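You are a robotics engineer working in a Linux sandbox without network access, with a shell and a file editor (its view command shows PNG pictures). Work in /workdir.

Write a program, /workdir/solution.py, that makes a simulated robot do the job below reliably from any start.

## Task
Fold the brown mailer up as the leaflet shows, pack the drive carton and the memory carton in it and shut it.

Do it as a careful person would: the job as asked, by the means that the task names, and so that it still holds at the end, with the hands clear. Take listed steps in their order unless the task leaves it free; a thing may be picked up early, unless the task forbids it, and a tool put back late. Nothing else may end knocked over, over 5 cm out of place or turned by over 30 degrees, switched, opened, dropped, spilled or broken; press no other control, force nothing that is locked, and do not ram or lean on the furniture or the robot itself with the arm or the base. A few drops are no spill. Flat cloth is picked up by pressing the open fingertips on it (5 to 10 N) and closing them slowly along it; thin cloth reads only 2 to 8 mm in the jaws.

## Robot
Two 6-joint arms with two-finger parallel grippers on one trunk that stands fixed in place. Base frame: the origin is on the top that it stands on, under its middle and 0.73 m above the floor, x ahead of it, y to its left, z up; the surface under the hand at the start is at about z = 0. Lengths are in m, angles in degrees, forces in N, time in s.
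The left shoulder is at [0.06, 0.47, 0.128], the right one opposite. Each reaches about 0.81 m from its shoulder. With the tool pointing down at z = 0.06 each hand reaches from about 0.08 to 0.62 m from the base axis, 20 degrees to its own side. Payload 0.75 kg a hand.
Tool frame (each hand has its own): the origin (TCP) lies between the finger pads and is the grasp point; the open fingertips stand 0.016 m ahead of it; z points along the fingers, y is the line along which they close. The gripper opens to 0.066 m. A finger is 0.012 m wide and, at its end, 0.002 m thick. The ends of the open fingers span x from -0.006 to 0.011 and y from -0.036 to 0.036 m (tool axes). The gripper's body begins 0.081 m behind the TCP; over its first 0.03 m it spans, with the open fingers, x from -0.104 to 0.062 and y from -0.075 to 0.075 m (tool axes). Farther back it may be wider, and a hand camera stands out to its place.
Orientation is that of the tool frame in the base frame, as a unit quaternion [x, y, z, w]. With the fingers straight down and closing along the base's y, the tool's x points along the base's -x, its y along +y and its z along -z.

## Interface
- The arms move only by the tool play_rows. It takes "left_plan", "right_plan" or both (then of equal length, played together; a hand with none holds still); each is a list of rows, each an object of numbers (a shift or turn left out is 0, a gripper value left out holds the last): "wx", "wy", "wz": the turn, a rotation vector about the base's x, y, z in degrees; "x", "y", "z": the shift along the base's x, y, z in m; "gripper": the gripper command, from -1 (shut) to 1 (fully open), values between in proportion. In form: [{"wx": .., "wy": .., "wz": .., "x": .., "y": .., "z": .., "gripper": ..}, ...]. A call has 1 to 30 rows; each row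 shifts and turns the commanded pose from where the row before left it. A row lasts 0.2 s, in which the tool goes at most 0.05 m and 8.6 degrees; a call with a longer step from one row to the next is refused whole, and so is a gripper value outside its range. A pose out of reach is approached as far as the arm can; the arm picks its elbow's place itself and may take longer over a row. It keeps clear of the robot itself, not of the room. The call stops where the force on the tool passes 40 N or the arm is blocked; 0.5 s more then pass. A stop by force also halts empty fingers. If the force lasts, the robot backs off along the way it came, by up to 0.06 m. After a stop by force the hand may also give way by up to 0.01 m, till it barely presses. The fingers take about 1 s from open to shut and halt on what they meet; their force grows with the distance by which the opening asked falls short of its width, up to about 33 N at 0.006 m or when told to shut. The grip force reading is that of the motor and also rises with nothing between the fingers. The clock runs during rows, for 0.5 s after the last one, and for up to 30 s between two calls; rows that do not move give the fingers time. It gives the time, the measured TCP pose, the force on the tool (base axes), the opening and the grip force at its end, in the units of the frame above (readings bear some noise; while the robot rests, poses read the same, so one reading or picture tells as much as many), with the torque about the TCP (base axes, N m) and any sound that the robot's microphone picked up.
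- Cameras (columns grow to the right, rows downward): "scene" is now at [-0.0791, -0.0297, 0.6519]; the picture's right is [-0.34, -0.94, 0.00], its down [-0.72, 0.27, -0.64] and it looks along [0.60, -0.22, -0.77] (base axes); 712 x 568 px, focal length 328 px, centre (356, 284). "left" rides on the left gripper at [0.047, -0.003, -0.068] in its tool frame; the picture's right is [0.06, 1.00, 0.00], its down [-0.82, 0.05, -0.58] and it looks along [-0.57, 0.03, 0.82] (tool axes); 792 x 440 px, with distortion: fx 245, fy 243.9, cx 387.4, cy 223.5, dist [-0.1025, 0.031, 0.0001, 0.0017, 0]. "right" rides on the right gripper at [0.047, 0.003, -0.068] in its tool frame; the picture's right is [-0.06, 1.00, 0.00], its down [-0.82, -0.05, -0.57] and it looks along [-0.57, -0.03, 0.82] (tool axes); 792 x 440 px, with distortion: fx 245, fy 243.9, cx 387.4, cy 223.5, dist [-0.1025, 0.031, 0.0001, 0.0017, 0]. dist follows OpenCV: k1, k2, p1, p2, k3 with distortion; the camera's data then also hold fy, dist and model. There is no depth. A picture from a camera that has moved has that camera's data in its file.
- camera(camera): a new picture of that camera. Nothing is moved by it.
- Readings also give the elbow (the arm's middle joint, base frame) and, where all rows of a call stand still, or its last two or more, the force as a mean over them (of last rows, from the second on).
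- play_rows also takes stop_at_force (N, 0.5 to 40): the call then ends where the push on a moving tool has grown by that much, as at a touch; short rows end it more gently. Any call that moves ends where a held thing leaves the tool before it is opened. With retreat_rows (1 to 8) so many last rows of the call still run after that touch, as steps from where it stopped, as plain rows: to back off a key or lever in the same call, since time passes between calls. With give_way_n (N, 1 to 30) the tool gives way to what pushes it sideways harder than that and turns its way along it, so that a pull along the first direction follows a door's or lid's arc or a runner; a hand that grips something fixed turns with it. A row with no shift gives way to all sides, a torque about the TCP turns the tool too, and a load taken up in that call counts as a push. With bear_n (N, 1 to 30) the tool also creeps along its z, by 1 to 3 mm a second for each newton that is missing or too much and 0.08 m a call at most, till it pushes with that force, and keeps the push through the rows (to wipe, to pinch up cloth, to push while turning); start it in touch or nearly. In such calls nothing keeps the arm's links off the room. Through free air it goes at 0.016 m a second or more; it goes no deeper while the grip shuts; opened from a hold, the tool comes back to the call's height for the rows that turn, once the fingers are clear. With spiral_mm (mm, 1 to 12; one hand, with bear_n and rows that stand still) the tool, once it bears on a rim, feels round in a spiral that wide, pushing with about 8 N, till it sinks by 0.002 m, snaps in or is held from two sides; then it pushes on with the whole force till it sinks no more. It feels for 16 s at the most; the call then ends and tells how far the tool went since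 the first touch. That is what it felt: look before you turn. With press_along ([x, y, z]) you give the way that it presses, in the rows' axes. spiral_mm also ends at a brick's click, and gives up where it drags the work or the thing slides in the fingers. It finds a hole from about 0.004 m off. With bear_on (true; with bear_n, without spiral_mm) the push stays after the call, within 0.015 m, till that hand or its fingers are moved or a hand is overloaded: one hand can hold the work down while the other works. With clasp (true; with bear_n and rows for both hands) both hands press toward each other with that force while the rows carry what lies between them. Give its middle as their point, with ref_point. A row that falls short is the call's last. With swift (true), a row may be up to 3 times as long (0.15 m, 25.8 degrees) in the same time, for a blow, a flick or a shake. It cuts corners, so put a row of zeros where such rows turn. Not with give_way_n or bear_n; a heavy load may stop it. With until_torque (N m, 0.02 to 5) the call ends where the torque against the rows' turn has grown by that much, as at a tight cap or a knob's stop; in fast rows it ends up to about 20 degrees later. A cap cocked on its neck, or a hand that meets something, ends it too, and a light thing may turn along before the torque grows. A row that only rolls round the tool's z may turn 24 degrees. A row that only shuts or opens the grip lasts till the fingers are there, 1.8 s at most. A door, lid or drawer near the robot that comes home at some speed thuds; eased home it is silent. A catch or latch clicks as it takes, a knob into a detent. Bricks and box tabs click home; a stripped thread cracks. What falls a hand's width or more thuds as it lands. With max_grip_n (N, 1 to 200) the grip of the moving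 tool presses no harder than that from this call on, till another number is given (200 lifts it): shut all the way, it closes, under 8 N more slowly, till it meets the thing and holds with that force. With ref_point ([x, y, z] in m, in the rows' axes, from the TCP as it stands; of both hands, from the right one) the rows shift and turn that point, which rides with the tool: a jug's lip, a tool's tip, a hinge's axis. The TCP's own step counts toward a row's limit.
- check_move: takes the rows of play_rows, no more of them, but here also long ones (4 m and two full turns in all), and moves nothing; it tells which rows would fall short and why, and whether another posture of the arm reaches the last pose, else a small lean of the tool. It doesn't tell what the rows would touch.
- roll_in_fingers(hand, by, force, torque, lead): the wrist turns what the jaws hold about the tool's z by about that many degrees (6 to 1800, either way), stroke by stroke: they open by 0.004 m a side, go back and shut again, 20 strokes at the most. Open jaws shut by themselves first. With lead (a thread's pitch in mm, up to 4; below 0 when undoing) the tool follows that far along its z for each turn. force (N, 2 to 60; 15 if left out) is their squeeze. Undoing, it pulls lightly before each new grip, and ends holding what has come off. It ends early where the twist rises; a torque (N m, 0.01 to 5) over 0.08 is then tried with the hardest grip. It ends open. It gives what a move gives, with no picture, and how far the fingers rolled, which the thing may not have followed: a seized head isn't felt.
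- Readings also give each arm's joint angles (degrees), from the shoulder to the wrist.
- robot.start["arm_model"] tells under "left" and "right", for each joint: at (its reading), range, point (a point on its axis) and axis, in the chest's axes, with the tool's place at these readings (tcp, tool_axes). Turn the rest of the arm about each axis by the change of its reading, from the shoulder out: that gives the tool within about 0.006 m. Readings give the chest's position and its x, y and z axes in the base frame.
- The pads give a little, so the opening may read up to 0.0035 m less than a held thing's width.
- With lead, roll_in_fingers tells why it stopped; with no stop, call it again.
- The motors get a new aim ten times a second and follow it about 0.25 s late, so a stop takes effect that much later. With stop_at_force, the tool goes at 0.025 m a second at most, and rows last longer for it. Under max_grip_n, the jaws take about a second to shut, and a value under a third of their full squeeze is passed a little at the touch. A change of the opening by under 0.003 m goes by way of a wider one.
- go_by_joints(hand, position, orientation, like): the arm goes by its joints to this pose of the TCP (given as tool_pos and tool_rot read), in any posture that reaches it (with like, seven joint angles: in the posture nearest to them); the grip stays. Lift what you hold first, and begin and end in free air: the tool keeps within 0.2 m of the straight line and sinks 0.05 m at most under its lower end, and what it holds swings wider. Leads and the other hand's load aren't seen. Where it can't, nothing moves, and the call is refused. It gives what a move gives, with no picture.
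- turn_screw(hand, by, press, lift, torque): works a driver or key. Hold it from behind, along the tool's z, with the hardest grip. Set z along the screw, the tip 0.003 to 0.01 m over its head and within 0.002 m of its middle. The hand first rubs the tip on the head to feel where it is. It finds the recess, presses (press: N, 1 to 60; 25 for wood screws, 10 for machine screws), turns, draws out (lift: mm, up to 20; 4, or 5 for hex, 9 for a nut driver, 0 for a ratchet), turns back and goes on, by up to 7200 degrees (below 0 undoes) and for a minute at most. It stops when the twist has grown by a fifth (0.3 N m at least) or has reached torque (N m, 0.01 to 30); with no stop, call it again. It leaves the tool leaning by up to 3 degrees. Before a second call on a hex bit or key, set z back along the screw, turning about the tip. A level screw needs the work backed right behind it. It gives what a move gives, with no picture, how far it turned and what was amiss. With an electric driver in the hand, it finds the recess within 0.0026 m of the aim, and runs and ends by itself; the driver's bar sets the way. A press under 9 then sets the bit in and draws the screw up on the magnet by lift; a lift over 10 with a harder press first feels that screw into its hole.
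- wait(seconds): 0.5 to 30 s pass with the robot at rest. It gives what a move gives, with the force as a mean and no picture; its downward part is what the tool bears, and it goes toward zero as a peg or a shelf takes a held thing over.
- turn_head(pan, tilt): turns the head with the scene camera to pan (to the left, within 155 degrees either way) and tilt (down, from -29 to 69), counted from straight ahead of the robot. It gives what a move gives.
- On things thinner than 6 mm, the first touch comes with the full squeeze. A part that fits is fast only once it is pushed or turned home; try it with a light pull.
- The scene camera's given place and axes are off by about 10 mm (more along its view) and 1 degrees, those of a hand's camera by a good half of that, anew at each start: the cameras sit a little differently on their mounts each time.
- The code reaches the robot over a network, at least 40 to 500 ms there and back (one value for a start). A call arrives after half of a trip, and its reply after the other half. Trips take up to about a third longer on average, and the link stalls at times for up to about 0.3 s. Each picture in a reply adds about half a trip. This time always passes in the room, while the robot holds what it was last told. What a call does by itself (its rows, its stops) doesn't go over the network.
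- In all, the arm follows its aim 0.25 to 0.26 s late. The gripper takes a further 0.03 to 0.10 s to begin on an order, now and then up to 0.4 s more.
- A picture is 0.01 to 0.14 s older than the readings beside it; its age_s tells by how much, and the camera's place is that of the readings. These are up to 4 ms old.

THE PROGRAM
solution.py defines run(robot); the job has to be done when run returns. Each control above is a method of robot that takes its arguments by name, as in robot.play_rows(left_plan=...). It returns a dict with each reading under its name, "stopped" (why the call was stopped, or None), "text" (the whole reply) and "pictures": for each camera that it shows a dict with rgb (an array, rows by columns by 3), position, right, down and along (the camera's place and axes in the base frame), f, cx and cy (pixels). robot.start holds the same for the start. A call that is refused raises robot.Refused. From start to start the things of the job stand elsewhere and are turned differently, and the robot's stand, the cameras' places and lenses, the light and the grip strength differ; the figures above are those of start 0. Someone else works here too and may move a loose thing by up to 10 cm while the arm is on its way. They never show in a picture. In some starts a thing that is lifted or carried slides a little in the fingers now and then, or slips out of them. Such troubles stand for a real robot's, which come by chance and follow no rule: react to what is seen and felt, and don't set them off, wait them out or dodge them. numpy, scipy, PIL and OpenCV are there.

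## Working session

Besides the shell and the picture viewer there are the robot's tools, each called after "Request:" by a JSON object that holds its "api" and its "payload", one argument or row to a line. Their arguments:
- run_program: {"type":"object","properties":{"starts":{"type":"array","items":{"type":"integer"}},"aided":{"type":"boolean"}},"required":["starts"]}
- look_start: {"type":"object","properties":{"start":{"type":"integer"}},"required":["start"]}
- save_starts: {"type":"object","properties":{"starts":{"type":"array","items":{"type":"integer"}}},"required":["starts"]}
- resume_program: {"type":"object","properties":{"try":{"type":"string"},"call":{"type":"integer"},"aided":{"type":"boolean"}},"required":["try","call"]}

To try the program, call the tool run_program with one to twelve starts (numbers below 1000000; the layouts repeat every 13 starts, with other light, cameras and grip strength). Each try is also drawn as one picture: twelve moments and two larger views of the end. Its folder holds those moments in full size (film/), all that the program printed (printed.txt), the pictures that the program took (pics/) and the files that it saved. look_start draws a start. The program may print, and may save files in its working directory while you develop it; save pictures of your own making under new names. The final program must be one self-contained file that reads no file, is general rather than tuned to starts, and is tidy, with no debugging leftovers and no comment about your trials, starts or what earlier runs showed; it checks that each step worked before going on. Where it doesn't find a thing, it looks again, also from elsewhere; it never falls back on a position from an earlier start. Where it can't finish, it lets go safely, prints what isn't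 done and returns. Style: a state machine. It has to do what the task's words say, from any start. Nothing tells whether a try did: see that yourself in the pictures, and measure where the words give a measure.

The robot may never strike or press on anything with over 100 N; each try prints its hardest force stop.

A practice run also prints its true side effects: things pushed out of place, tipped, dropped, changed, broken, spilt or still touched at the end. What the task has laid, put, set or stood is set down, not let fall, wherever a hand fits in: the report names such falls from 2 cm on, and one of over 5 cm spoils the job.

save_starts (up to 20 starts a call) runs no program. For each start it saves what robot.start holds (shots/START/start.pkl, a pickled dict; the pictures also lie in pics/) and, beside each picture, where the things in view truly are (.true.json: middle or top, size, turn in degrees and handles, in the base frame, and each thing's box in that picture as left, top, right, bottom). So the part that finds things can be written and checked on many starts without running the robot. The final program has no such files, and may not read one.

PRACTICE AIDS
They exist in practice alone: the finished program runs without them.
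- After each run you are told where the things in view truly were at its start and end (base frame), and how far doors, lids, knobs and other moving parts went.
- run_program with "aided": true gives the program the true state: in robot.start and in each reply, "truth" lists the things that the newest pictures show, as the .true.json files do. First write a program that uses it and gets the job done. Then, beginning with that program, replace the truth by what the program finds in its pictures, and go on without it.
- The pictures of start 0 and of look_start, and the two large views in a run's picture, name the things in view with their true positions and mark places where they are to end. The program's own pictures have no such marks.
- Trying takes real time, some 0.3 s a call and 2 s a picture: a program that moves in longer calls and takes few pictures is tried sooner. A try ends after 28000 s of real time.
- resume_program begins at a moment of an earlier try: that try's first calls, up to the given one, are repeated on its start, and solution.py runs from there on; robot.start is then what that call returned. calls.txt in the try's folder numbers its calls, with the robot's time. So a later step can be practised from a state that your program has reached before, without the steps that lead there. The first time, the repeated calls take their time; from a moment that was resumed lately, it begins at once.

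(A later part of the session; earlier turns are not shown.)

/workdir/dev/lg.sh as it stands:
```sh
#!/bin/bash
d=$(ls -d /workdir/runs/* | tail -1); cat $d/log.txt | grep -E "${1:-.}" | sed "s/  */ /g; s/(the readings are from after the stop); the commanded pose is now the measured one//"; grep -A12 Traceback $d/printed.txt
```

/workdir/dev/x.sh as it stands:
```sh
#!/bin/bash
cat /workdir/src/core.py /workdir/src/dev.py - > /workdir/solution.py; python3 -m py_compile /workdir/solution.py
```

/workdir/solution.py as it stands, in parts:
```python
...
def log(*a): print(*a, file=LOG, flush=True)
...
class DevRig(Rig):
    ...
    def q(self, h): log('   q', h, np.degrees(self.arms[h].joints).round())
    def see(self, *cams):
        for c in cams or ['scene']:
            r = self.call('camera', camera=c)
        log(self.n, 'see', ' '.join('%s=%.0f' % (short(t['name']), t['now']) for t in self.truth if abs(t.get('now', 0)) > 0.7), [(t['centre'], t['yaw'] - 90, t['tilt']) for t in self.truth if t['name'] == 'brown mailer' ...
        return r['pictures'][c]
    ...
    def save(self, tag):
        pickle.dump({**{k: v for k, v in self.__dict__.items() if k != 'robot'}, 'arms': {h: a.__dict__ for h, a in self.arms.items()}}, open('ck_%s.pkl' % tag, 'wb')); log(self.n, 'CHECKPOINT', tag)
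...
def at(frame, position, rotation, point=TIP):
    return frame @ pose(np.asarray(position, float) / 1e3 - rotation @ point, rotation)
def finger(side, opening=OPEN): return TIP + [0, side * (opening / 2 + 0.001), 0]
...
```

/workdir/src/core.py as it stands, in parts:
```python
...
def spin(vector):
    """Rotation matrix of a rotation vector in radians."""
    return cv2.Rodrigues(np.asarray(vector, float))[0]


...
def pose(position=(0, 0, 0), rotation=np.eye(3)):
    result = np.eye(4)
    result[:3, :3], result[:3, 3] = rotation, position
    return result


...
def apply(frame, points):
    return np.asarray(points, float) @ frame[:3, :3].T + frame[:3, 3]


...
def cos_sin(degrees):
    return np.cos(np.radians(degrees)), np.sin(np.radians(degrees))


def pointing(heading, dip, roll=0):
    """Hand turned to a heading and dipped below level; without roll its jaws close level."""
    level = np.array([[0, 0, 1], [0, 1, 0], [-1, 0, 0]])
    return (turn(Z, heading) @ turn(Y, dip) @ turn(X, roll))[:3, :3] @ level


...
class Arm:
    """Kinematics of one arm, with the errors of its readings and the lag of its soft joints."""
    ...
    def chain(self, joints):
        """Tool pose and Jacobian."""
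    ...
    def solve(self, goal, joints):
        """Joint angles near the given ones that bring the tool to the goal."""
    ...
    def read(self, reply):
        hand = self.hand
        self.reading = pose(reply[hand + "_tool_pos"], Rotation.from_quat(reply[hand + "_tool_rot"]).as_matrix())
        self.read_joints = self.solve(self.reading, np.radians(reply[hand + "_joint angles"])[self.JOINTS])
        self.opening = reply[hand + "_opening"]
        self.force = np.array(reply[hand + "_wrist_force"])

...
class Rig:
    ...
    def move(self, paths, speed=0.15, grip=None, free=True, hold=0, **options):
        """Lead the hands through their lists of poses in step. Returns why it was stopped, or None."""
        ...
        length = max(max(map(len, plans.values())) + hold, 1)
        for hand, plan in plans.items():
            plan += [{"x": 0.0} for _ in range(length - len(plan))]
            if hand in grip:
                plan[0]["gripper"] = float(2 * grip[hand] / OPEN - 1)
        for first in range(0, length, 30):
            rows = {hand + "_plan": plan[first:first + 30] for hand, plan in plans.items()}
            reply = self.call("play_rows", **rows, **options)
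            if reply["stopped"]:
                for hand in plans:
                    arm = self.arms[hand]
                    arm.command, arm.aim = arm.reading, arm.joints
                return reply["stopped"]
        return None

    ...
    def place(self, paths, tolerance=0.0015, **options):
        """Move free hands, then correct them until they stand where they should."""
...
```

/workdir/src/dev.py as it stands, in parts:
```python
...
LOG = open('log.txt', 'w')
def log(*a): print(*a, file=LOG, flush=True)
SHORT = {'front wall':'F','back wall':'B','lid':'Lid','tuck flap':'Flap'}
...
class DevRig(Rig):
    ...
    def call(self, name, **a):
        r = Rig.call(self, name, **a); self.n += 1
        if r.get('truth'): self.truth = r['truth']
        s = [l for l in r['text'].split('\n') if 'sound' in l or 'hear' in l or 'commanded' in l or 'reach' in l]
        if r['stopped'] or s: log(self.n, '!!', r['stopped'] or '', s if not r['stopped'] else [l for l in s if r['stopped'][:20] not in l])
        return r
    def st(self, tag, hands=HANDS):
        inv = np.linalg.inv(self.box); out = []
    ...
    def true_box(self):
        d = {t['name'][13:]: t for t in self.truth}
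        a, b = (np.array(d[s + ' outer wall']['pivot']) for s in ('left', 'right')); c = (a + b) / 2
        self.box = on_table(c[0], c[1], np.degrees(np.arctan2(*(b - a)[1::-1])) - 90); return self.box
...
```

```bash
cd /workdir; sed -n 250,300p solution.py; cat runs/018_start8/log.txt | cut -c1-220 | tail -50; cat runs/018_start8/printed.txt | tail; cat dev/kin.py
```

```text
    def true_box(self):
        d = {t['name'][13:]: t for t in self.truth}
        a, b = (np.array(d[s + ' outer wall']['pivot']) for s in ('left', 'right')); c = (a + b) / 2
        self.box = on_table(c[0], c[1], np.degrees(np.arctan2(*(b - a)[1::-1])) - 90); return self.box
    def save(self, tag):
        pickle.dump({**{k: v for k, v in self.__dict__.items() if k != 'robot'}, 'arms': {h: a.__dict__ for h, a in self.arms.items()}}, open('ck_%s.pkl' % tag, 'wb')); log(self.n, 'CHECKPOINT', tag)
    @classmethod
    def load(cls, robot, run, tag):
        import glob
        self = cls.__new__(cls); self.__dict__.update(pickle.load(open(glob.glob('/workdir/runs/%03d_*/ck_%s.pkl' % (run, tag))[0], 'rb'))); self.robot = robot
        for h, d in self.arms.items(): self.arms[h] = Arm.__new__(Arm); self.arms[h].__dict__.update(d)
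        return self
def cal8(rig):
    for h, o in (('left', [-0.3,0.8,-0.9,-1.1,2.5,-0.3]), ('right', [-0.2,0.4,-0.5,-0.4,1.0,-2.5])):
        rig.arms[h].offset = np.radians(o); rig.arms[h].aim = rig.arms[h].joints
def at(frame, position, rotation, point=TIP):
    return frame @ pose(np.asarray(position, float) / 1e3 - rotation @ point, rotation)
def finger(side, opening=OPEN): return TIP + [0, side * (opening / 2 + 0.001), 0]
def Fw(a, s=1): return turn(-s * Y, a, np.array([s * 59, 0, 1.5]))
def Ear(a, e, s=1, side=-1): return Fw(a, s) @ turn(side * X, e, np.array([0, side * 95, 1.5]))
def Sw(a, side=-1): return turn(side * X, a, np.array([0, side * 98, 1.5]))
def Roll(a, r, side=-1): return Sw(a, side) @ turn(side * X, r / 2, np.array([0, side * 161, 1.5])) @ turn(side * X, r / 2, np.array([0, side * 168, 1.5]))
def run(robot):
    g=DevRig(robot); cal8(g); g.call('turn_head',pan=0,tilt=60)
    g.box=B=on_table(.331,.002,-7.7)
    RL=pointing(-80,55); RD=pointing(80,55)
    def both(B,z): return {'left':at(B,(0,75,z),RL),'right':at(B,(0,-75,z),RD)}
    g.move({'left':at(B,(0,200,200),pointing(-60,70)),'right':at(B,(0,-200,200),pointing(60,70))},grip={'left':0,'right':0})
    for z,goal in ((0,(.30,0,-4)),(-6,(.27,0,0)),(-3,(.27,.03,8)),(-3,(.28,0,0))):
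        g.place(both(B,25)); g.move(both(B,z),speed=.04); g.st('land'); g.box=B=on_table(*goal)
        g.move(both(B,z),speed=.04,free=False); g.st('drag'); g.move(both(B,25),speed=.04,free=False); g.see(); B=g.true_box(); log(B[:2,3]*1e3,yaw_of(B))
    g.save('a')
    RL=pointing(-60,45); RR=pointing(180,78,-90); lo=finger(1)
    g.place({'left':[at(B,(-40,-20,25),RL)],'right':[at(B,(50,-150,100),pointing(120,70,-60)),at(B,(128,-35,60),RR,lo),at(B,(128,-35,12),RR,lo)]},grip={'right':.066}); g.st('over'); g.q('left'); g.q('right')
    g.move({'left':at(B,(-40,-20,-8),RL),'right':at(B,(128,-35,-2),RR,lo)},speed=.04); g.st('land')
    for x in (120,114,108):
        g.move({'right':at(B,(x,-35,-2),RR,lo)},speed=.03,free=False); g.st('slide'); 
    g.see('right','scene')
    def P(a,r): c,s=cos_sin(a); return at(B,(59+r*c,-35,r*s),RR,lo)
    for a,r in ((1,50),(4,50),(8,51)):
        g.move({'right':P(a,r)},speed=.005,free=False); g.st('lift',['right']); g.see()
    for a,r in ((20,56),(35,57),(50,54),(65,46),(90,45)):
        g.move({'right':P(a,r)},speed=.03,free=False); g.st('lift',['right']); g.see()
    g.move({'right':[P(60,45),P(20,50)]},speed=.05); g.see()
    g.save('b')
8 land L [ 0.5 72.9  7.1] e [ 0.5 -2.1  7.1] F [-2  6 14] o0.1 R [ -0.4 -73.1   6.7] e [-0.4  1.9  6.7] F [ 2 -1 10] o0.2
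9 drag L [ 5.9 72.4  8. ] e [ 5.9 -2.6  8. ] F [11 -5  1] o0.1 R [  3.4 -74.1   6.9] e [3.4 0.9 6.9] F [11 10 -2] o0.2
11 see  [([0.309, -0.001, 0.002], -7.0, 0)]
[309.5  -1.5] -6.7268840490013275
17 land L [ 1.3 73.3  7.1] e [ 1.3 -1.7 13.1] F [-3  4 18] o0.1 R [ -0.6 -73.9   6.8] e [-0.6  1.1 12.8] F [ -1 -11  19] o0.2
18 drag L [14.1 74.4  8.3] e [14.1 -0.6 14.3] F [12 -4  5] o0.1 R [  7.4 -74.3   7.2] e [ 7.4  0.7 13.2] F [10  5  5] o0.2
20 see  [([0.282, 0.0, 0.002], -4.0, 0)]
[282.5   0. ] -3.794672268315764
24 land L [-0.2 74.2  7.5] e [-0.2 -0.8 10.5] F [-4  7 17] o0.1 R [  0.6 -74.4   6.7] e [0.6 0.6 9.7] F [-1 -4 13] o0.2
25 drag L [ 5.8 71.1  8.6] e [ 5.8 -3.9 11.6] F [ 9 -9  1] o0.1 R [  5.  -74.8   6.9] e [5.  0.2 9.9] F [ -8 -11  13] o0.2
27 see  [([0.276, 0.022, 0.002], 4.0, 0)]
[276.  22.] 3.5035316447844593
33 land L [ 0.8 72.6  8.1] e [ 0.8 -2.4 11.1] F [-9 18 18] o0.1 R [ -1.8 -74.    6.8] e [-1.8  1.   9.8] F [ 0 -2 15] o0.2
34 drag L [ 5.2 69.2  7.8] e [ 5.2 -5.8 10.8] F [-9 12 10] o0.1 R [ -0.6 -71.2   6.9] e [-0.6  3.8  9.9] F [ 8 13  0] o0.2
36 see  [([0.282, 0.003, 0.002], 1.0, 0)]
[282.   3.] 0.5846305207051614
36 CHECKPOINT a
37 !!  ["left hand out of reach, approached as far as the arm can: row 11 (row 11: the arm can't take that pose from this posture; short by 0.005 m and 1.0 degrees)"]
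42 !!  ["left hand out of reach, approached as far as the arm can: row 2 (row 2: the arm can't take that pose from this posture; short by 0.021 m and 7.0 degrees)"]
42 over L [-76.  -28.4  17. ] e [-36.   -8.4  -8. ] F [ 2 -5 -4] o0.1 R [  25.4 -136.5    4.1] e [ -71.4 -100.7  -14.5] F [14 10 18] o65.9
   q left [  73.   20.  116. -104.   -0.   95.]
   q right [  50.   24.   99.    8.   61. -130.]
43 !!  ["left hand out of reach, approached as far as the arm can: row 2 (row 2: the arm can't take that pose from this posture; short by 0.018 m and 5.0 degrees)"]
43 land L [-77.2 -32.5  20.4] e [-37.2 -12.5  28.4] F [-3  9  5] o0.1 R [  32.4 -136.6    5. ] e [ -64.3 -100.7    0.3] F [17  8 21] o65.7
44 slide L [-77.1 -33.3  21.3] e [-37.1 -13.3  29.3] F [-2  5  4] o0.1 R [  21.  -131.     5.3] e [-67.8 -95.1   0.6] F [ -7 -16   6] o66.0
45 slide L [-76.8 -33.9  21.6] e [-36.8 -13.9  29.6] F [-1  4  3] o0.1 R [  18.8 -126.9    5. ] e [-64.  -91.    0.3] F [ -5 -13   7] o66.0
46 slide L [-76.6 -34.   21.5] e [-36.6 -14.   29.5] F [0 3 3] o0.1 R [  15.1 -122.3    5. ] e [-61.6 -86.5   0.4] F [ -8 -15   7] o66.0
48 see  [([0.268, -0.006, 0.002], -1.0, 0)]
49 lift R [  11.4 -119.8    5.1] e [-66.4 -83.9  -2.4] F [5 7 7] o66.0
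50 see  [([0.266, -0.004, 0.002], -2.0, 0)]
51 lift R [  10.4 -120.7    5.5] e [-67.2 -84.9  -4.6] F [-1 -1 -3] o66.0
52 see  [([0.266, -0.004, 0.002], -2.0, 0)]
53 lift R [   9.8 -121.4    5.9] e [-68.5 -85.5  -7.8] F [ 8 10 -1] o66.0
54 see  [([0.266, -0.004, 0.002], -2.0, 0)]
55 lift R [   9.4 -125.2   14.9] e [-71.  -89.3 -10.9] F [ 6 11 -6] o66.0
56 see  [([0.266, -0.004, 0.002], -2.0, 0)]
57 lift R [   0.9 -127.7   22.5] e [-73.5 -91.9 -16.9] F [ 1  1 -9] o66.0
58 see  [([0.266, -0.004, 0.002], -2.0, 0)]
59 lift R [  -4.4 -119.8   31.9] e [-66.8 -84.  -16.1] F [ -1  -3 -10] o66.0
60 see  [([0.266, -0.004, 0.002], -2.0, 0)]
61 lift R [ -11.1 -108.4   39.4] e [-58.2 -72.6  -9. ] F [ 0 -2 -5] o66.0
62 see  [([0.266, -0.004, 0.002], -2.0, 0)]
63 lift R [-23.6 -96.5  47.1] e [-51.2 -60.8  -4.6] F [-4 -7 -6] o66.0
64 see  [([0.266, -0.004, 0.002], -2.0, 0)]
67 see  [([0.266, -0.004, 0.002], -2.0, 0)]
67 CHECKPOINT b
import numpy as np, pickle
from scipy.spatial.transform import Rotation as Rot
from scipy.optimize import least_squares
M=pickle.load(open('/workdir/shots/0/start.pkl','rb'))['arm_model']
CH=np.array([0,0,0.128])
IDX=[0,1,3,4,5,6]
def fk(h,q,allp=False):
    m=M[h]; R=np.eye(3); t=np.zeros(3); pts=[]
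    for k,i in enumerate(IDX):
        a=np.array(m['axis'][i]); a/=np.linalg.norm(a); p=np.array(m['point'][i])+CH
        pts.append(R@p+t)
        Ri=Rot.from_rotvec(a*np.radians(q[k]-m['at'][i])).as_matrix()
        t=R@(p-Ri@p)+t; R=R@Ri
    P=R@(np.array(m['tcp'])+CH)+t; RR=R@np.array(m['tool_axes']).T
    if allp: return P,RR,pts
    return P,RR
def lim(h): return np.array([M[h]['range'][i] for i in IDX])
def ik(h,p,R,q0=None):
    L=lim(h)
    if q0 is None: q0=[M[h]['at'][i] for i in IDX]
    def f(q):
        P,RR=fk(h,q); return np.r_[(P-p)*10,Rot.from_matrix(RR@R.T).as_rotvec()]
    s=least_squares(f,np.clip(q0,L[:,0]+.1,L[:,1]-.1),bounds=(L[:,0],L[:,1]))
    return s.x,np.linalg.norm(s.fun)
def frame(z,x):
    z=np.array(z,float); z/=np.linalg.norm(z); x=np.array(x,float); x-=z*(x@z); x/=np.linalg.norm(x)
    return np.c_[x,np.cross(z,x),z]
if __name__=='__main__':
    np.set_printoptions(precision=4,suppress=True)
    for h in ['left','right']:
        P,R,pts=fk(h,[0,0,90,0,0,0],True); print(h,P,'\n',R,'\n',np.array(pts))
    for p,z in [((0.10,-0.08,0.14),(-0.55,0.3,-0.8)),((0.06,-0.1,0.2),(-0.5,0.3,-0.8)),((0.03,-0.07,0.12),(-0.55,0.3,-0.75))]:
        R=frame(z,(0,0,-1)); q,e=ik('right',np.array(p),R); print(q,e,Rot.from_matrix(R).as_quat(), R@[-0.57,0,0.82], p+R@[0.047,0,-0.068])
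```

View /workdir/runs/018_start8/film.png

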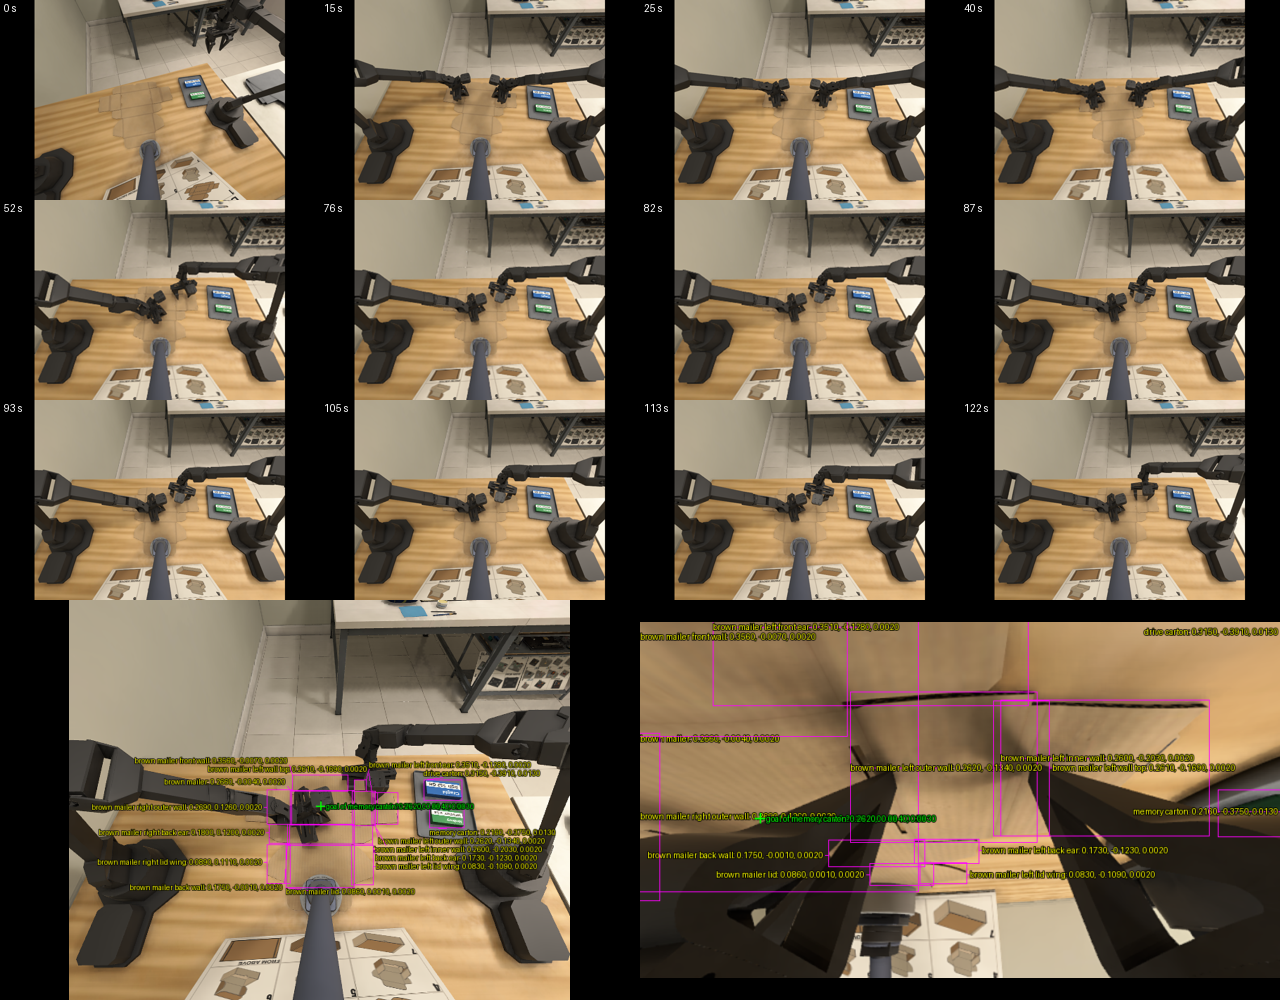

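```bash
cd /workdir; python3 - <<'E'
import re
s=open('src/core.py').read()
s=s.replace('''            if reply["stopped"]:
                for hand in plans:
                    arm = self.arms[hand]
                    arm.command, arm.aim = arm.reading, arm.joints
                return reply["stopped"]
''','''            stopped = reply["stopped"] or ("out of reach" if "out of reach" in reply["text"] else None)
            if stopped:
                for hand in plans:
                    arm = self.arms[hand]
                    arm.command, arm.aim = arm.reading, arm.joints
                return stopped
''')
open('src/core.py','w').write(s)
E
cat > dev/dry.py <<'E'
#!/usr/bin/env python3
"""dry run of solution.py on a perfect robot: reach, wrist singularity, hand clearance"""
import sys,os,pickle,glob,numpy as np
from scipy.spatial.transform import Rotation as Rot
os.makedirs('/tmp/dry',exist_ok=True); os.chdir('/tmp/dry'); sys.path.insert(0,'/workdir')
import solution as S
def hull(op):
    h=op/2
    parts=[]
    for s in (-1,1):
        parts.append(np.array([(x,s*y,z) for z,xs,ys in ((.016,(-.003,.009),(h,h+.002)),(-.081,(-.03,.03),(h,h+.035))) for x in xs for y in ys]))
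    box=lambda xs,ys,zs: np.array([(x,y,z) for x in xs for y in ys for z in zs])
    parts+=[box((-.035,.035),(-.075,.075),(-.081,-.111)),box((-.104,-.03),(-.025,.025),(-.075,-.16)),box((.03,.062),(-.025,.025),(-.06,-.111)),box((-.04,.04),(-.04,.04),(-.111,-.26))]
    return parts
def cloud(op):
    u=np.linspace(0,1,5); W=np.array([[a*b*c for a in (1-i,i) for b in (1-j,j) for c in (1-k,k)] for i in u for j in u for k in u])
    return np.concatenate([W@p for p in hull(op)])
from scipy.spatial import cKDTree
class Dry:
    Refused=RuntimeError
    def __init__(s): s.start=pickle.load(open('/workdir/shots/8/start.pkl','rb')); s.rig=None
    def __getattr__(s,n): return lambda **a: dict(text='',stopped=None,pictures={a.get('camera'):None})
def call(self,name,**a):
    self.n+=1
    if name=='play_rows':
        rows={h:a.get(h+'_plan') for h in S.HANDS}; n=max(len(r or []) for r in rows.values()); pitch={}; res={}; gap=1; low={}
        for h in S.HANDS:
            arm=self.arms[h]
            if not hasattr(arm,'sim'): arm.sim=arm.reading.copy()
        for i in range(n):
            C={}
            for h in S.HANDS:
                arm=self.arms[h]
                if rows[h]:
                    r=rows[h][i]; g=lambda *k: np.array([r.get(x,0.) for x in k])
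                    arm.sim=S.pose(arm.sim[:3,3]+g('x','y','z'),S.spin(np.radians(g('wx','wy','wz')))@arm.sim[:3,:3])
                    if 'gripper' in r: arm.opening=(r['gripper']+1)/2*.066
                    arm.read_joints=arm.solve(arm.sim,arm.read_joints); arm.reading=arm.chain(arm.read_joints)[0]
                    pitch[h]=min(pitch.get(h,999),abs(np.degrees(arm.read_joints[4])))
                C[h]=S.apply(arm.tool,cloud(arm.opening)); low[h]=min(low.get(h,1),C[h][250:,2].min())
            gap=min(gap,cKDTree(C['left']).query(C['right'])[0].min())
        w=[]
        for h in pitch:
            arm=self.arms[h]; q=np.degrees(arm.read_joints); m=np.minimum(q-np.degrees(arm.range[:,0]),np.degrees(arm.range[:,1])-q)
            if pitch[h]<14: w.append('%s pitch %.0f'%(h,pitch[h]))
            if m.min()<5 or q[2]>165: w.append('%s limit %s'%(h,q.round()))
            if low[h]<.012: w.append('%s body low %.0f'%(h,low[h]*1e3))
        if gap<.02: w.append('gap %.0f'%(gap*1e3))
        if w: S.log(self.n,'WARN',*w)
    return dict(text='',stopped=None,pictures={a.get('camera'):None})
S.DevRig.call=call; S.Arm.FRICTION=S.Arm.FRICTION*0
S.DevRig.true_box=lambda self:self.box
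S.DevRig.see=lambda self,*a:None
S.DevRig.save=lambda self,*a:None
_l=S.DevRig.load.__func__
def load(cls,*a):
    g=_l(cls,*a)
    for arm in g.arms.values(): arm.command=arm.reading; arm.lag=arm.lag*0; arm.aim=arm.joints
    return g
S.DevRig.load=classmethod(load)
_st=S.DevRig.st
def st(self,tag,hands=S.HANDS):
    S.log(self.n,tag,*[x for h in hands for x in (h[0],np.degrees(self.arms[h].joints).round().astype(int))])
S.DevRig.st=st; S.DevRig.q=lambda *a:None
S.run(Dry()); print(open('log.txt').read() if len(sys.argv)>1 else ''.join(l for l in open('log.txt') if 'WARN' in l) or 'ok')
E
chmod +x dev/dry.py
dev/x.sh <<'E'
def run(robot):
    g=DevRig.load(robot,18,'a'); B=g.box; y=-70
    RL=pointing(-45,58); RR=pointing(180,78,-90); lo=finger(1)
    g.move({'left':at(B,(0,75,60),pointing(-70,75)),'right':at(B,(40,-130,80),pointing(90,80))},grip={'right':.066}); g.st('up')
    g.place({'left':[at(B,(-25,30,40),pointing(-45,70)),at(B,(-25,y,25),RL)],'right':[at(B,(128,y,60),RR,lo),at(B,(128,y,12),RR,lo)]}); g.st('over')
    g.move({'left':at(B,(-25,y,-8),RL),'right':at(B,(130,y,-3),RR,lo)},speed=.04); g.st('land')
    for x in (120,114,108):
        g.move({'right':at(B,(x,y,-3),RR,lo)},speed=.03,free=False); g.st('slide'); 
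    g.see('right','scene')
    def P(a,r): c,s=cos_sin(a); return at(B,(59+r*c,y,r*s),RR,lo)
    for a,r in ((4,50),(10,51),(20,55),(35,57),(50,54),(65,46),(90,45)):
        g.move({'right':P(a,r)},speed=.02,free=False); g.st('lift'); g.see()
    g.move({'right':[P(60,45),P(20,50)]},speed=.05); g.see()
    g.save('b')
E
dev/dry.py v
```

```text
37 up l [ 59  14 103   3  48 -12] r [ 50  14  98   7  61 -44]
38 WARN right limit [  48.   42.   59.    9.   86. -173.] gap 10
39 WARN right limit [  48.   43.   61.    9.   83. -173.]
40 WARN right limit [  48.   43.   61.    9.   83. -173.]
41 WARN right limit [  48.   43.   61.    9.   83. -173.]
42 WARN right limit [  48.   43.   61.    9.   83. -173.]
43 WARN right limit [  48.   43.   61.    9.   83. -173.]
43 over l [ 76  32  86 -27  37  49] r [  48   44   61    9   84 -175]
44 WARN right limit [  48.   44.   62.    9.   81. -173.]
44 land l [ 76  35  88 -30  33  53] r [  48   45   61    9   82 -175]
45 WARN right limit [  49.   43.   65.    9.   80. -173.]
45 slide l [ 76  35  88 -30  33  53] r [  49   43   64    9   81 -175]
46 WARN right limit [  49.   42.   66.   10.   79. -173.]
46 slide l [ 76  35  88 -30  33  53] r [  49   42   66    9   80 -175]
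47 WARN right limit [  50.   41.   68.   10.   78. -173.] gap 19
47 slide l [ 76  35  88 -30  33  53] r [  50   42   67    9   79 -175]
48 WARN right limit [  50.   41.   67.   10.   79. -173.] gap 17
48 lift l [ 76  35  88 -30  33  53] r [  49   41   67    9   80 -175]
49 WARN right limit [  50.   41.   67.   10.   80. -173.] gap 16
49 lift l [ 76  35  88 -30  33  53] r [  49   41   66    9   81 -175]
50 WARN right limit [  50.   40.   66.   10.   81. -173.] gap 16
50 lift l [ 76  35  88 -30  33  53] r [  49   41   65    9   82 -175]
51 WARN right limit [  50.   39.   66.   10.   83. -173.] gap 18
51 lift l [ 76  35  88 -30  33  53] r [  50   39   65    9   84 -175]
52 WARN right limit [  51.   36.   68.   10.   83. -173.] gap 18
52 lift l [ 76  35  88 -30  33  53] r [  51   37   67    9   84 -175]
53 WARN right limit [  52.   34.   72.   10.   81. -173.] gap 6
53 lift l [ 76  35  88 -30  33  53] r [  52   35   71    9   82 -175]
54 WARN right limit [  54.   32.   75.   10.   79. -173.] gap 2
54 lift l [ 76  35  88 -30  33  53] r [  54   32   75   10   80 -175]
55 WARN right limit [  50.   40.   67.   10.   81. -173.] gap 2
```

```bash
cd /workdir; 
dev/x.sh <<'E'
def run(robot):
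    g=DevRig.load(robot,18,'a'); B=g.box; y=-70
    RL=pointing(-40,55); RR=pointing(180,78,90); lo=finger(-1)
    g.move({'left':at(B,(0,75,60),pointing(-70,75)),'right':at(B,(40,-130,80),pointing(90,80))},grip={'right':.066}); g.st('up')
    g.place({'left':[at(B,(-45,30,40),pointing(-45,70)),at(B,(-45,y,25),RL)],'right':[at(B,(130,y,60),RR,lo),at(B,(130,y,12),RR,lo)]}); g.st('over')
    g.move({'left':at(B,(-45,y,-8),RL),'right':at(B,(130,y,-3),RR,lo)},speed=.04); g.st('land')
    for x in (120,114,108):
        g.move({'right':at(B,(x,y,-3),RR,lo)},speed=.03,free=False); g.st('slide'); 
    g.see('right','scene')
    def P(a,r): c,s=cos_sin(a); return at(B,(59+r*c,y,r*s),RR,lo)
    for a,r in ((4,50),(10,51),(20,55),(35,57),(50,54),(65,46),(90,45)):
        g.move({'right':P(a,r)},speed=.02,free=False); g.st('lift'); g.see()
    g.move({'right':[P(60,45),P(20,50)]},speed=.05); g.see()
    g.save('b')
E
dev/dry.py v
```

```text
37 up l [ 59  14 103   3  48 -12] r [ 50  14  98   7  61 -44]
38 WARN gap 17
38 over l [ 80  32  88 -37  38  65] r [ 48  45  58   9  85 -44]
39 land l [ 80  35  89 -41  35  70] r [ 48  46  59   9  83 -44]
40 slide l [ 80  35  89 -41  35  70] r [ 49  44  62   9  82 -44]
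41 slide l [ 80  35  89 -41  35  70] r [ 49  43  64   9  81 -43]
42 slide l [ 80  35  89 -41  35  70] r [ 50  43  65   9  80 -43]
43 lift l [ 80  35  89 -41  35  70] r [ 50  42  65   9  81 -43]
44 lift l [ 80  35  89 -41  35  70] r [ 50  42  64   9  82 -43]
45 lift l [ 80  35  89 -41  35  70] r [ 50  42  63   9  83 -43]
46 lift l [ 80  35  89 -41  35  70] r [ 50  40  63   9  85 -42]
47 lift l [ 80  35  89 -41  35  70] r [ 51  38  66   9  84 -41]
48 WARN gap 8
48 lift l [ 80  35  89 -41  35  70] r [ 52  36  69   9  83 -40]
49 WARN gap 1
49 lift l [ 80  35  89 -41  35  70] r [ 54  33  73  10  81 -39]
50 WARN gap 7
```

```bash
cd /workdir; sed -i 's/,(65,46),(90,45)):/,(62,50)):/; s/\[P(60,45),P(20,50)\]/[P(40,55),P(25,75),P(40,110)]/' solution.py; dev/dry.py
```

```text
38 WARN gap 17
48 WARN gap 12
49 WARN gap 16
```

Request:
{"api": "resume_program", "payload": {
  "try": "runs/018_start8",
  "call": 36,
  "aided": true
}}

```text
start 8: the program ran to its end; ended at 67 s after 26 calls; force stops 0; side effects: mailer is still touched; picture: runs/019_start8/film.png
truly, at the start (base frame, m): brown mailer middle [0.331, 0.002, 0.002], turned 82.0 degrees; drive carton middle [0.315, -0.391, 0.013], turned 81.0 degrees; brown mailer inside top [0.327, 0.003, 0.003], turned 82.0 degrees; memory carton middle [0.216, -0.375, 0.013], turned 81.0 degrees; order tray middle [0.266, -0.383, 0.006], turned 81.0 degrees; brown mailer right inner wall middle [0.357, 0.2, 0.002], turned to 0.0 degrees (shut 90.0, open 0.0); brown mailer left inner wall middle [0.304, -0.195, 0.002], turned to 0.0 degrees (shut 90.0, open 0.0); brown mailer left wall top middle [0.309, -0.161, 0.002], turned to 0.0 degrees (shut 90.0, open 0.0); brown mailer right wall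 top middle [0.353, 0.166, 0.002], turned to 0.0 degrees (shut 90.0, open 0.0); brown mailer left outer wall middle [0.313, -0.127, 0.002], turned to -0.0 degrees (shut 90.0, open 0.0); brown mailer right outer wall middle [0.348, 0.131, 0.002], turned to -0.0 degrees (shut 90.0, open 0.0); brown mailer left front ear middle [0.403, -0.13, 0.002], turned to -0.0 degrees (shut 90.0, open 0.0); brown mailer right front ear middle [0.435, 0.11, 0.002], turned to -0.0 degrees (shut 90.0, open 0.0); brown mailer right back ear middle [0.259, 0.134, 0.002], turned to 0.0 degrees (shut 90.0, open 0.0); brown mailer left back ear middle [0.226, -0.106, 0.002], turned to 0.0 degrees (shut 90.0, open 0.0)
truly, at the end (base frame, m): brown mailer middle [0.28, -0.004, 0.002], turned 89.0 degrees; drive carton middle [0.315, -0.391, 0.013], turned 81.0 degrees; brown mailer inside top [0.276, -0.004, 0.003], turned 89.0 degrees; memory carton middle [0.216, -0.375, 0.013], turned 81.0 degrees; brown mailer left back ear middle [0.189, -0.124, 0.002], turned to 0.2 degrees (shut 90.0, open 0.0); brown mailer back wall middle [0.19, -0.003, 0.002], turned to 0.0 degrees (shut 90.0, open 0.0); brown mailer left outer wall middle [0.279, -0.134, 0.002], turned to 0.0 degrees (shut 90.0, open 0.0); brown mailer left wall top middle [0.278, -0.169, 0.002], turned to -0.0 degrees (shut 90.0, open 0.0); brown mailer front wall middle [0.37, -0.005, 0.002], turned to 0.3 degrees (shut 90.0, open 0.0); brown mailer left front ear middle [0.368, -0.127, 0.002], turned to 0.0 degrees (shut 90.0, open 0.0); brown mailer left lid wing middle [0.099, -0.112, 0.002], turned to 0.3 degrees (shut 90.0, open 0.0); brown mailer left inner wall middle [0.278, -0.203, 0.002], turned to -0.0 degrees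 (shut 90.0, open 0.0); brown mailer lid middle [0.101, -0.002, 0.002], turned to 0.0 degrees (shut 90.0, open 0.0); brown mailer right back ear middle [0.193, 0.118, 0.002], turned to 0.3 degrees (shut 90.0, open 0.0); brown mailer right outer wall middle [0.282, 0.126, 0.002], turned to 0.2 degrees (shut 90.0, open 0.0); brown mailer right front ear middle [0.371, 0.116, 0.002], turned to 0.0 degrees (shut 90.0, open 0.0)
truly, parts that move: brown mailer right inner wall turns from 90 (shut) to 0 (open) degrees: 0 at the start, 0 to 0 on the way, 0 at the end; brown mailer left inner wall turns from 90 (shut) to 0 (open) degrees: 0 at the start, 0 to 0 on the way, -0 at the end; brown mailer left wall top turns from 90 (shut) to 0 (open) degrees: 0 at the start, 0 to 0 on the way, -0 at the end; brown mailer right wall top turns from 90 (shut) to 0 (open) degrees: 0 at the start, 0 to 0 on the way, -0 at the end; brown mailer left outer wall turns from 90 (shut) to 0 (open) degrees: -0 at the start, -0 to 0.3 on the way, 0 at the end; brown mailer right outer wall turns from 90 (shut) to 0 (open) degrees: -0 at the start, -0 to 0.3 on the way, 0.2 at the end; brown mailer left front ear turns from 90 (shut) to 0 (open) degrees: -0 at the start, -0 to -0 on the way, 0 at the end; brown mailer right front ear turns from 90 (shut) to 0 (open) degrees: -0 at the start, -0 to -0 on the way, 0 at the end
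```

```bash
cd /workdir; dev/lg.sh
```

```text
37 up L [ 2.9 75.4 62.8] e [2.9 0.4 2.8] F [-6 12 0] o0.1 R [ 41.8 -131.3 82.6] e [ 1.8 -1.3 2.6] F [-12 -12 -4] o65.9
42 over L [-44. -71.1 27.4] e [ 1. -1.1 2.4] F [ 1 1 -9] o0.1 R [ 97.1 -69.7 19. ] e [ 0.3 0.3 -0.1] F [-3 -2 -9] o65.9
43 land L [-43.1 -75.6 9.5] e [ 1.9 -5.6 17.5] F [-1 2 17] o0.1 R [ 97. -70.6 10.4] e [ 0.3 -0.6 6.3] F [5 5 6] o65.9
44 slide L [-43.1 -76. 9.5] e [ 1.9 -6. 17.5] F [-1 3 16] o0.1 R [ 91.2 -71.4 6.6] e [ 4.5 -1.4 2.5] F [22 21 0] o65.9
45 slide L [-44.4 -76.9 9.4] e [ 0.6 -6.9 17.4] F [-1 3 15] o0.1 R [ 89.8 -73. 6.4] e [ 9.1 -3. 2.4] F [25 20 -1] o65.9
46 slide L [-47.1 -77.7 9.2] e [-2.1 -7.7 17.2] F [-3 3 14] o0.1 R [ 86.7 -76.1 6.2] e [12. -6.1 2.2] F [26 19 -3] o65.9
48 see [([0.281, -0.004, 0.002], -1.0, 0)]
49 lift L [-48. -78.2 9.1] e [-3. -8.2 17.1] F [-3 2 15] o0.1 R [ 86. -77. 9.8] e [10.4 -7. -0.8] F [ 5 -3 -10] o65.9
50 see F=4 [([0.28, -0.004, 0.002], -1.0, 0)]
51 lift L [-48. -78.2 9.1] e [-3. -8.2 17.1] F [-3 2 15] o0.1 R [ 77.5 -69.6 19. ] e [1.5 0.4 3.1] F [-5 -6 -9] o65.9
52 see [([0.28, -0.004, 0.002], -1.0, 0)]
53 lift L [-48. -78.3 9.1] e [-3. -8.3 17.1] F [-3 3 15] o0.1 R [ 77.2 -70.9 26.6] e [-0.2 -0.9 0.7] F [-3 -3 -9] o65.9
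54 see [([0.28, -0.004, 0.002], -1.0, 0)]
55 lift L [-48. -78.3 9.1] e [-3. -8.3 17.1] F [-2 2 15] o0.1 R [ 72.5 -69.7 40.3] e [0.1 0.3 0.5] F [ 7 7 -6] o65.9
56 see [([0.28, -0.004, 0.002], -1.0, 0)]
57 lift L [-48. -78.4 9.2] e [-3. -8.4 17.2] F [-2 2 14] o0.1 R [ 60.4 -69.7 48.4] e [-0.1 0.4 -0.1] F [18 22 0] o65.9
58 see [([0.28, -0.004, 0.002], -1.0, 0)]
59 lift L [-47.9 -78.4 9.2] e [-2.9 -8.4 17.2] F [-2 3 15] o0.1 R [ 48.5 -70.3 51.2] e [-0.7 -0.3 -0. ] F [17 20 0] o65.9
60 see [([0.28, -0.004, 0.002], -1.0, 0)]
62 see [([0.28, -0.004, 0.002], -1.0, 0)]
62 CHECKPOINT b
```

```bash
cd /workdir; 
dev/x.sh <<'E'
def run(robot):
    g=DevRig.load(robot,18,'a'); B=g.box; y=-70
    RL=pointing(-40,55); lo=finger(-1); RR=pointing(180,78,90)
    g.move({'left':at(B,(0,75,60),pointing(-70,75)),'right':at(B,(40,-130,80),pointing(90,80))},grip={'right':.066}); g.st('up')
    g.place({'left':[at(B,(-45,30,40),pointing(-45,70)),at(B,(-45,y,25),RL)],'right':[at(B,(130,y,60),RR,lo),at(B,(130,y,12),RR,lo)]}); g.st('over')
    g.move({'left':at(B,(-45,y+5,-14),RL)},speed=.04); g.see(); B=g.true_box()
    for dip,over,mode in ((78,13,'q'),(78,22,'q'),(88,22,'q'),(68,22,'q'),(78,13,'b'),(68,13,'b')):
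        RR=pointing(180,dip,90); log('---',dip,over,mode)
        def P(a,r): c,s=cos_sin(a); return at(B,(59+r*c,y,r*s),RR,lo)
        g.place({'right':at(B,(131,y,12),RR,lo)}); g.move({'right':at(B,(131,y,-3),RR,lo)},speed=.04)
        if mode=='q':
            g.move({'right':[at(B,(122-over,y,-3),RR,lo),P(12,63-over)]},speed=.05,free=False)
        else:
            g.move({'right':[at(B,(114,y,-3),RR,lo)]},speed=.05,free=False)
            g.call('play_rows',right_plan=[{'z':0.}]*6+[{'z':.002}]*12,bear_n=over,press_along=list(-B[:3,0])); log(g.reply['text'][:300])
            a=g.arms['right']; a.command,a.aim=a.reading,a.joints
        g.st('lift'); g.see(); g.call('wait',seconds=3); g.see()
        g.move({'right':[P(10,75)]},speed=.05,free=False); g.see(); B=g.true_box()
E
dev/dry.py
```

```text
38 WARN gap 17
47 WARN gap 15
52 WARN gap 4
54 WARN gap 6
```

```bash
cd /workdir; sed -i 's/RL=pointing(-40,55)/RL=pointing(-45,50)/; s/(-45,y/(-52,y/g' solution.py; dev/dry.py
```

```text
38 WARN gap 17
39 WARN left body low 6
52 WARN gap 12
```

Request:
{"api": "resume_program", "payload": {
  "try": "runs/018_start8",
  "call": 36,
  "aided": true
}}

```text
start 8: the program ran to its end; ended at 124 s after 66 calls; force stops 0; side effects: mailer is still touched; picture: runs/020_start8/film.png
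truly, at the start (base frame, m): brown mailer middle [0.331, 0.002, 0.002], turned 82.0 degrees; drive carton middle [0.315, -0.391, 0.013], turned 81.0 degrees; brown mailer inside top [0.327, 0.003, 0.003], turned 82.0 degrees; memory carton middle [0.216, -0.375, 0.013], turned 81.0 degrees; order tray middle [0.266, -0.383, 0.006], turned 81.0 degrees; brown mailer right inner wall middle [0.357, 0.2, 0.002], turned to 0.0 degrees (shut 90.0, open 0.0); brown mailer left inner wall middle [0.304, -0.195, 0.002], turned to 0.0 degrees (shut 90.0, open 0.0); brown mailer left wall top middle [0.309, -0.161, 0.002], turned to 0.0 degrees (shut 90.0, open 0.0); brown mailer right wall top middle [0.353, 0.166, 0.002], turned to 0.0 degrees (shut 90.0, open 0.0); brown mailer left outer wall middle [0.313, -0.127, 0.002], turned to -0.0 degrees (shut 90.0, open 0.0); brown mailer right outer wall middle [0.348, 0.131, 0.002], turned to -0.0 degrees (shut 90.0, open 0.0); brown mailer left front ear middle [0.403, -0.13, 0.002], turned to -0.0 degrees (shut 90.0, open 0.0); brown mailer right front ear middle [0.435, 0.11, 0.002], turned to -0.0 degrees (shut 90.0, open 0.0); brown mailer right back ear middle [0.259, 0.134, 0.002], turned to 0.0 degrees (shut 90.0, open 0.0); brown mailer left back ear middle [0.226, -0.106, 0.002], turned to 0.0 degrees (shut 90.0, open 0.0)
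truly, at the end (base frame, m): brown mailer middle [0.281, -0.016, 0.002], turned 81.0 degrees; drive carton middle [0.315, -0.391, 0.013], turned 81.0 degrees; memory carton middle [0.216, -0.375, 0.013], turned 81.0 degrees; brown mailer back wall middle [0.192, -0.003, 0.002], turned to 0.1 degrees (shut 90.0, open 0.0); brown mailer left back ear middle [0.175, -0.123, 0.002], turned to 0.2 degrees (shut 90.0, open 0.0); brown mailer front wall middle [0.37, -0.03, 0.002], turned to -0.0 degrees (shut 90.0, open 0.0); brown mailer left front ear middle [0.351, -0.149, 0.002], turned to 0.1 degrees (shut 90.0, open 0.0); brown mailer left outer wall middle [0.262, -0.145, 0.002], turned to 0.5 degrees (shut 90.0, open 0.0); brown mailer left wall top middle [0.256, -0.179, 0.002], turned to -0.1 degrees (shut 90.0, open 0.0); brown mailer left lid wing middle [0.087, -0.098, 0.002], turned to 0.2 degrees (shut 90.0, open 0.0); brown mailer lid middle [0.104, 0.011, 0.002], turned to 0.2 degrees (shut 90.0, open 0.0); brown mailer left inner wall middle [0.251, -0.213, 0.002], turned to -0.0 degrees (shut 90.0, open 0.0); brown mailer right back ear middle [0.211, 0.117, 0.002], turned to 0.4 degrees (shut 90.0, open 0.0); brown mailer right front ear middle [0.388, 0.09, 0.002], turned to 0.2 degrees (shut 90.0, open 0.0); brown mailer right outer wall middle [0.301, 0.112, 0.002], turned to 0.5 degrees (shut 90.0, open 0.0); brown mailer right lid wing middle [0.12, 0.12, 0.002], turned to 0.3 degrees (shut 90.0, open 0.0)
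truly, parts that move: brown mailer right inner wall turns from 90 (shut) to 0 (open) degrees: 0 at the start, 0 to 0 on the way, 0 at the end; brown mailer left inner wall turns from 90 (shut) to 0 (open) degrees: 0 at the start, 0 to 0 on the way, -0 at the end; brown mailer left wall top turns from 90 (shut) to 0 (open) degrees: 0 at the start, -0.1 to 0 on the way, -0.1 at the end; brown mailer right wall top turns from 90 (shut) to 0 (open) degrees: 0 at the start, 0 to 0 on the way, -0 at the end; brown mailer left outer wall turns from 90 (shut) to 0 (open) degrees: -0 at the start, -0 to 0.9 on the way, 0.5 at the end; brown mailer right outer wall turns from 90 (shut) to 0 (open) degrees: -0 at the start, -0 to 0.6 on the way, 0.5 at the end; brown mailer left front ear turns from 90 (shut) to 0 (open) degrees: -0 at the start, -0 to 0.1 on the way, 0.1 at the end; brown mailer right front ear turns from 90 (shut) to 0 (open) degrees: -0 at the start, -0 to 0.2 on the way, 0.2 at the end
```

```bash
cd /workdir; dev/lg.sh
```

```text
37 up L [ 2.8 75.3 63.3] e [2.8 0.3 3.3] F [-6 12 0] o0.1 R [ 42. -131.5 82.6] e [ 2. -1.5 2.6] F [-12 -12 -4] o65.9
41 over L [-52.3 -69.2 24.7] e [-0.3 0.8 -0.3] F [ 2 1 -8] o0.1 R [ 96.9 -69.1 18.9] e [ 0.2 0.9 -0.2] F [ 4 4 -5] o65.9
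43 see [([0.285, -0.002, 0.002], 1.0, 0)]
--- 78 13 q
48 lift L [-55.2 -68.2 10. ] e [-0.3 -7.7 24. ] F [-5 8 19] o0.1 R [ 86.9 -75.3 16.9] e [12.2 -5.3 -0.6] F [17 8 -8] o66.0
49 see B=2 F=4 [([0.284, -0.003, 0.004], 0.0, 2)]
51 see B=2 F=4 [([0.284, -0.004, 0.004], 0.0, 2)]
53 see [([0.284, -0.004, 0.002], 0.0, 0)]
--- 78 22 q
60 lift L [-56.2 -68.6 9.7] e [-3.4 -9.6 23.7] F [-7 6 19] o0.1 R [ 85.4 -75.4 17.2] e [19.5 -5.4 1.6] F [ 9 -4 -10] o66.0
61 see F=5 B=2 [([0.282, -0.007, 0.003], -2.0, 2)]
63 see F=5 B=2 [([0.282, -0.007, 0.004], -2.0, 2)]
65 see [([0.282, -0.007, 0.002], -2.0, 0)]
--- 88 22 q
69 lift L [-53.5 -67.8 9.7] e [ -3.9 -10.3 23.7] F [-6 3 18] o0.1 R [ 66.3 -69.2 11.6] e [1.2 0.8 1.9] F [ -2 -3 -10] o66.0
70 see F=1 [([0.282, -0.009, 0.002], -3.0, 0)]
72 see F=1 [([0.282, -0.009, 0.002], -3.0, 0)]
74 see F=1 [([0.282, -0.009, 0.002], -3.0, 0)]
--- 68 22 q
77 lift L [-54.6 -67.8 9.8] e [ -6.1 -11.2 23.8] F [-8 3 18] o0.1 R [ 86.9 -77.4 17.5] e [19.3 -7.4 -3.8] F [16 1 -9] o65.7
78 see F=5 [([0.281, -0.011, 0.002], -5.0, 1)]
80 see B=1 F=5 [([0.28, -0.011, 0.003], -5.0, 1)]
82 see [([0.28, -0.011, 0.002], -5.0, 0)]
--- 78 13 b
clock: 104.7
left_tool_pos: [0.2074, -0.0704, 0.0265]
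left_tool_rot: [0.362, 0.859, -0.174, 0.318]
left_wrist_force: [-7.8, 4.5, 18.2]
left_ft_torque: [0.18, -0.05, -0.01]
left_opening: 0.0001
left_grasp_force: 22.3
left_joint angles: [81.7, 30.2, 0.0, 97.6, -56.2, 23.9, 82.8]
left_elbow: [0.0893, 0
87 lift L [-51.6 -67.7 10.4] e [ -6.4 -12. 24.4] F [-8 4 18] o0.1 R [ 85.6 -75.6 33.1] e [0. 0. 0.] F [28 17 -3] o65.8
88 see B=5 F=12 r.S=1 [([0.281, -0.013, 0.006], -6.0, 5)]
90 see B=5 F=12 r.S=1 [([0.281, -0.014, 0.007], -7.0, 5)]
92 see [([0.281, -0.013, 0.002], -7.0, 0)]
--- 68 13 b
clock: 118.4
left_tool_pos: [0.2059, -0.0713, 0.026]
left_tool_rot: [0.363, 0.858, -0.175, 0.317]
left_wrist_force: [-9.0, 2.4, 18.2]
left_ft_torque: [0.2, -0.08, 0.13]
left_opening: 0.0001
left_grasp_force: 22.2
left_joint angles: [81.8, 30.2, 0.0, 97.6, -56.2, 23.8, 82.8]
left_elbow: [0.0896, 0.26
97 lift L [-52. -67.7 9.9] e [ -7.5 -13.3 23.9] F [-9 1 18] o0.1 R [ 87.4 -77.6 29.4] e [0. 0. 0.] F [23 10 -6] o66.2
98 see B=2 F=10 [([0.281, -0.016, 0.004], -8.0, 2)]
100 see B=2 F=10 [([0.281, -0.016, 0.004], -9.0, 2)]
102 see [([0.281, -0.016, 0.002], -9.0, 0)]
```

```bash
cd /workdir; python3 - <<'E'
s=open('src/dev.py').read()
s=s.replace("""        if r.get('truth'): self.truth = r['truth']
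""","""        if r.get('truth'): self.truth = r['truth']
        if name == 'play_rows' and not r['stopped'] and 'bear_n' not in a:
            for h, arm in self.arms.items():
                if h + '_plan' in a: pickle.dump((h, self.n, arm.solve(arm.command, arm.read_joints), arm.read_joints, arm.chain(arm.read_joints)[1].T @ np.r_[arm.force, r[h + '_ft_torque']], arm.sense), JL); JL.flush()
""").replace("def log(*a)","JL = open('joints.pkl', 'wb')\ndef log(*a)")
open('src/dev.py','w').write(s)
E
dev/x.sh <<'E'
def run(robot):
    g=DevRig.load(robot,18,'a'); B=g.box; y=-70
    RL=pointing(-42,53); lo=finger(-1); RR=pointing(180,70,90)
    g.move({'left':at(B,(0,75,60),pointing(-70,75)),'right':at(B,(40,-130,80),pointing(90,80))},grip={'right':.066}); g.st('up')
    g.place({'left':[at(B,(-25,30,40),pointing(-45,70)),at(B,(-25,y,25),RL)],'right':[at(B,(130,y,60),RR,lo),at(B,(130,y,12),RR,lo)]}); g.st('over')
    g.move({'left':at(B,(-25,y+7,-14),RL),'right':at(B,(131,y,-3),RR,lo)},speed=.04); g.st('land')
    def P(a,r,dy=0): c,s=cos_sin(a); return at(B,(59+r*c,y+dy,r*s),RR,lo)
    g.move({'right':[at(B,(100,y+9,-3),RR,lo),P(15,43,9)]},speed=.05,free=False); g.st('lift'); g.see()
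    for a,r,dy in ((30,45,8),(45,45,7),(60,45,6),(80,44,4),(95,44,4)):
        g.move({'right':P(a,r,dy)},speed=.04,free=False); g.st('lift'); g.see()
    g.move({'right':[P(60,50),P(25,75),P(40,110)]},speed=.05,free=False); g.see()
    g.save('b')
    g.move({'left':at(B,(-25,y,60),RL)},speed=.05,free=False);
    g.move({'left':at(B,(0,200,200),pointing(-60,70)),'right':at(B,(0,-200,200),pointing(60,70))}); g.see()
    g.save('c')
    g.call('turn_head',pan=0,tilt=50)
    for R,o in ((pointing(90,0),.066),(pointing(90,0,90),.066),(pointing(90,0,-90),0)):
        g.place({'right':at(np.eye(4),(110,60,400),R)},grip={'right':o}); g.see(); g.st('show'); pickle.dump(g.arms['right'].tool,open('show%d.pkl'%g.n,'wb'))
E
dev/dry.py v | tail -20
```

```text
42 WARN gap 17
42 lift l [ 77  34  93 -46  29  72] r [ 49  44  57  15  93 -42]
43 WARN gap 10
43 lift l [ 77  34  93 -46  29  72] r [ 50  42  59  15  92 -42]
44 WARN gap 6
44 lift l [ 77  34  93 -46  29  72] r [ 51  39  64  15  90 -41]
45 WARN gap 2
45 lift l [ 77  34  93 -46  29  72] r [ 52  37  66  16  89 -41]
46 WARN gap 5
50 WARN right pitch 8
50 show l [ 48 -15 111   4  65 -12] r [  81   -8  103  122   11 -122]
51 WARN right pitch 10
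51 show l [ 48 -15 111   4  65 -12] r [ 80  -7 104 123  12 -34]
52 WARN right pitch 9 right limit [  82.   -8.  104.  127.   10. -172.]
53 WARN right pitch 10 right limit [  82.   -8.  104.  127.   10. -173.]
54 WARN right pitch 10 right limit [  82.   -8.  104.  127.   10. -173.]
55 WARN right pitch 10 right limit [  82.   -8.  104.  127.   10. -173.]
56 WARN right pitch 10 right limit [  82.   -8.  104.  127.   10. -173.]
56 show l [ 48 -15 111   4  65 -12] r [  81   -8  104  126   11 -175]
```

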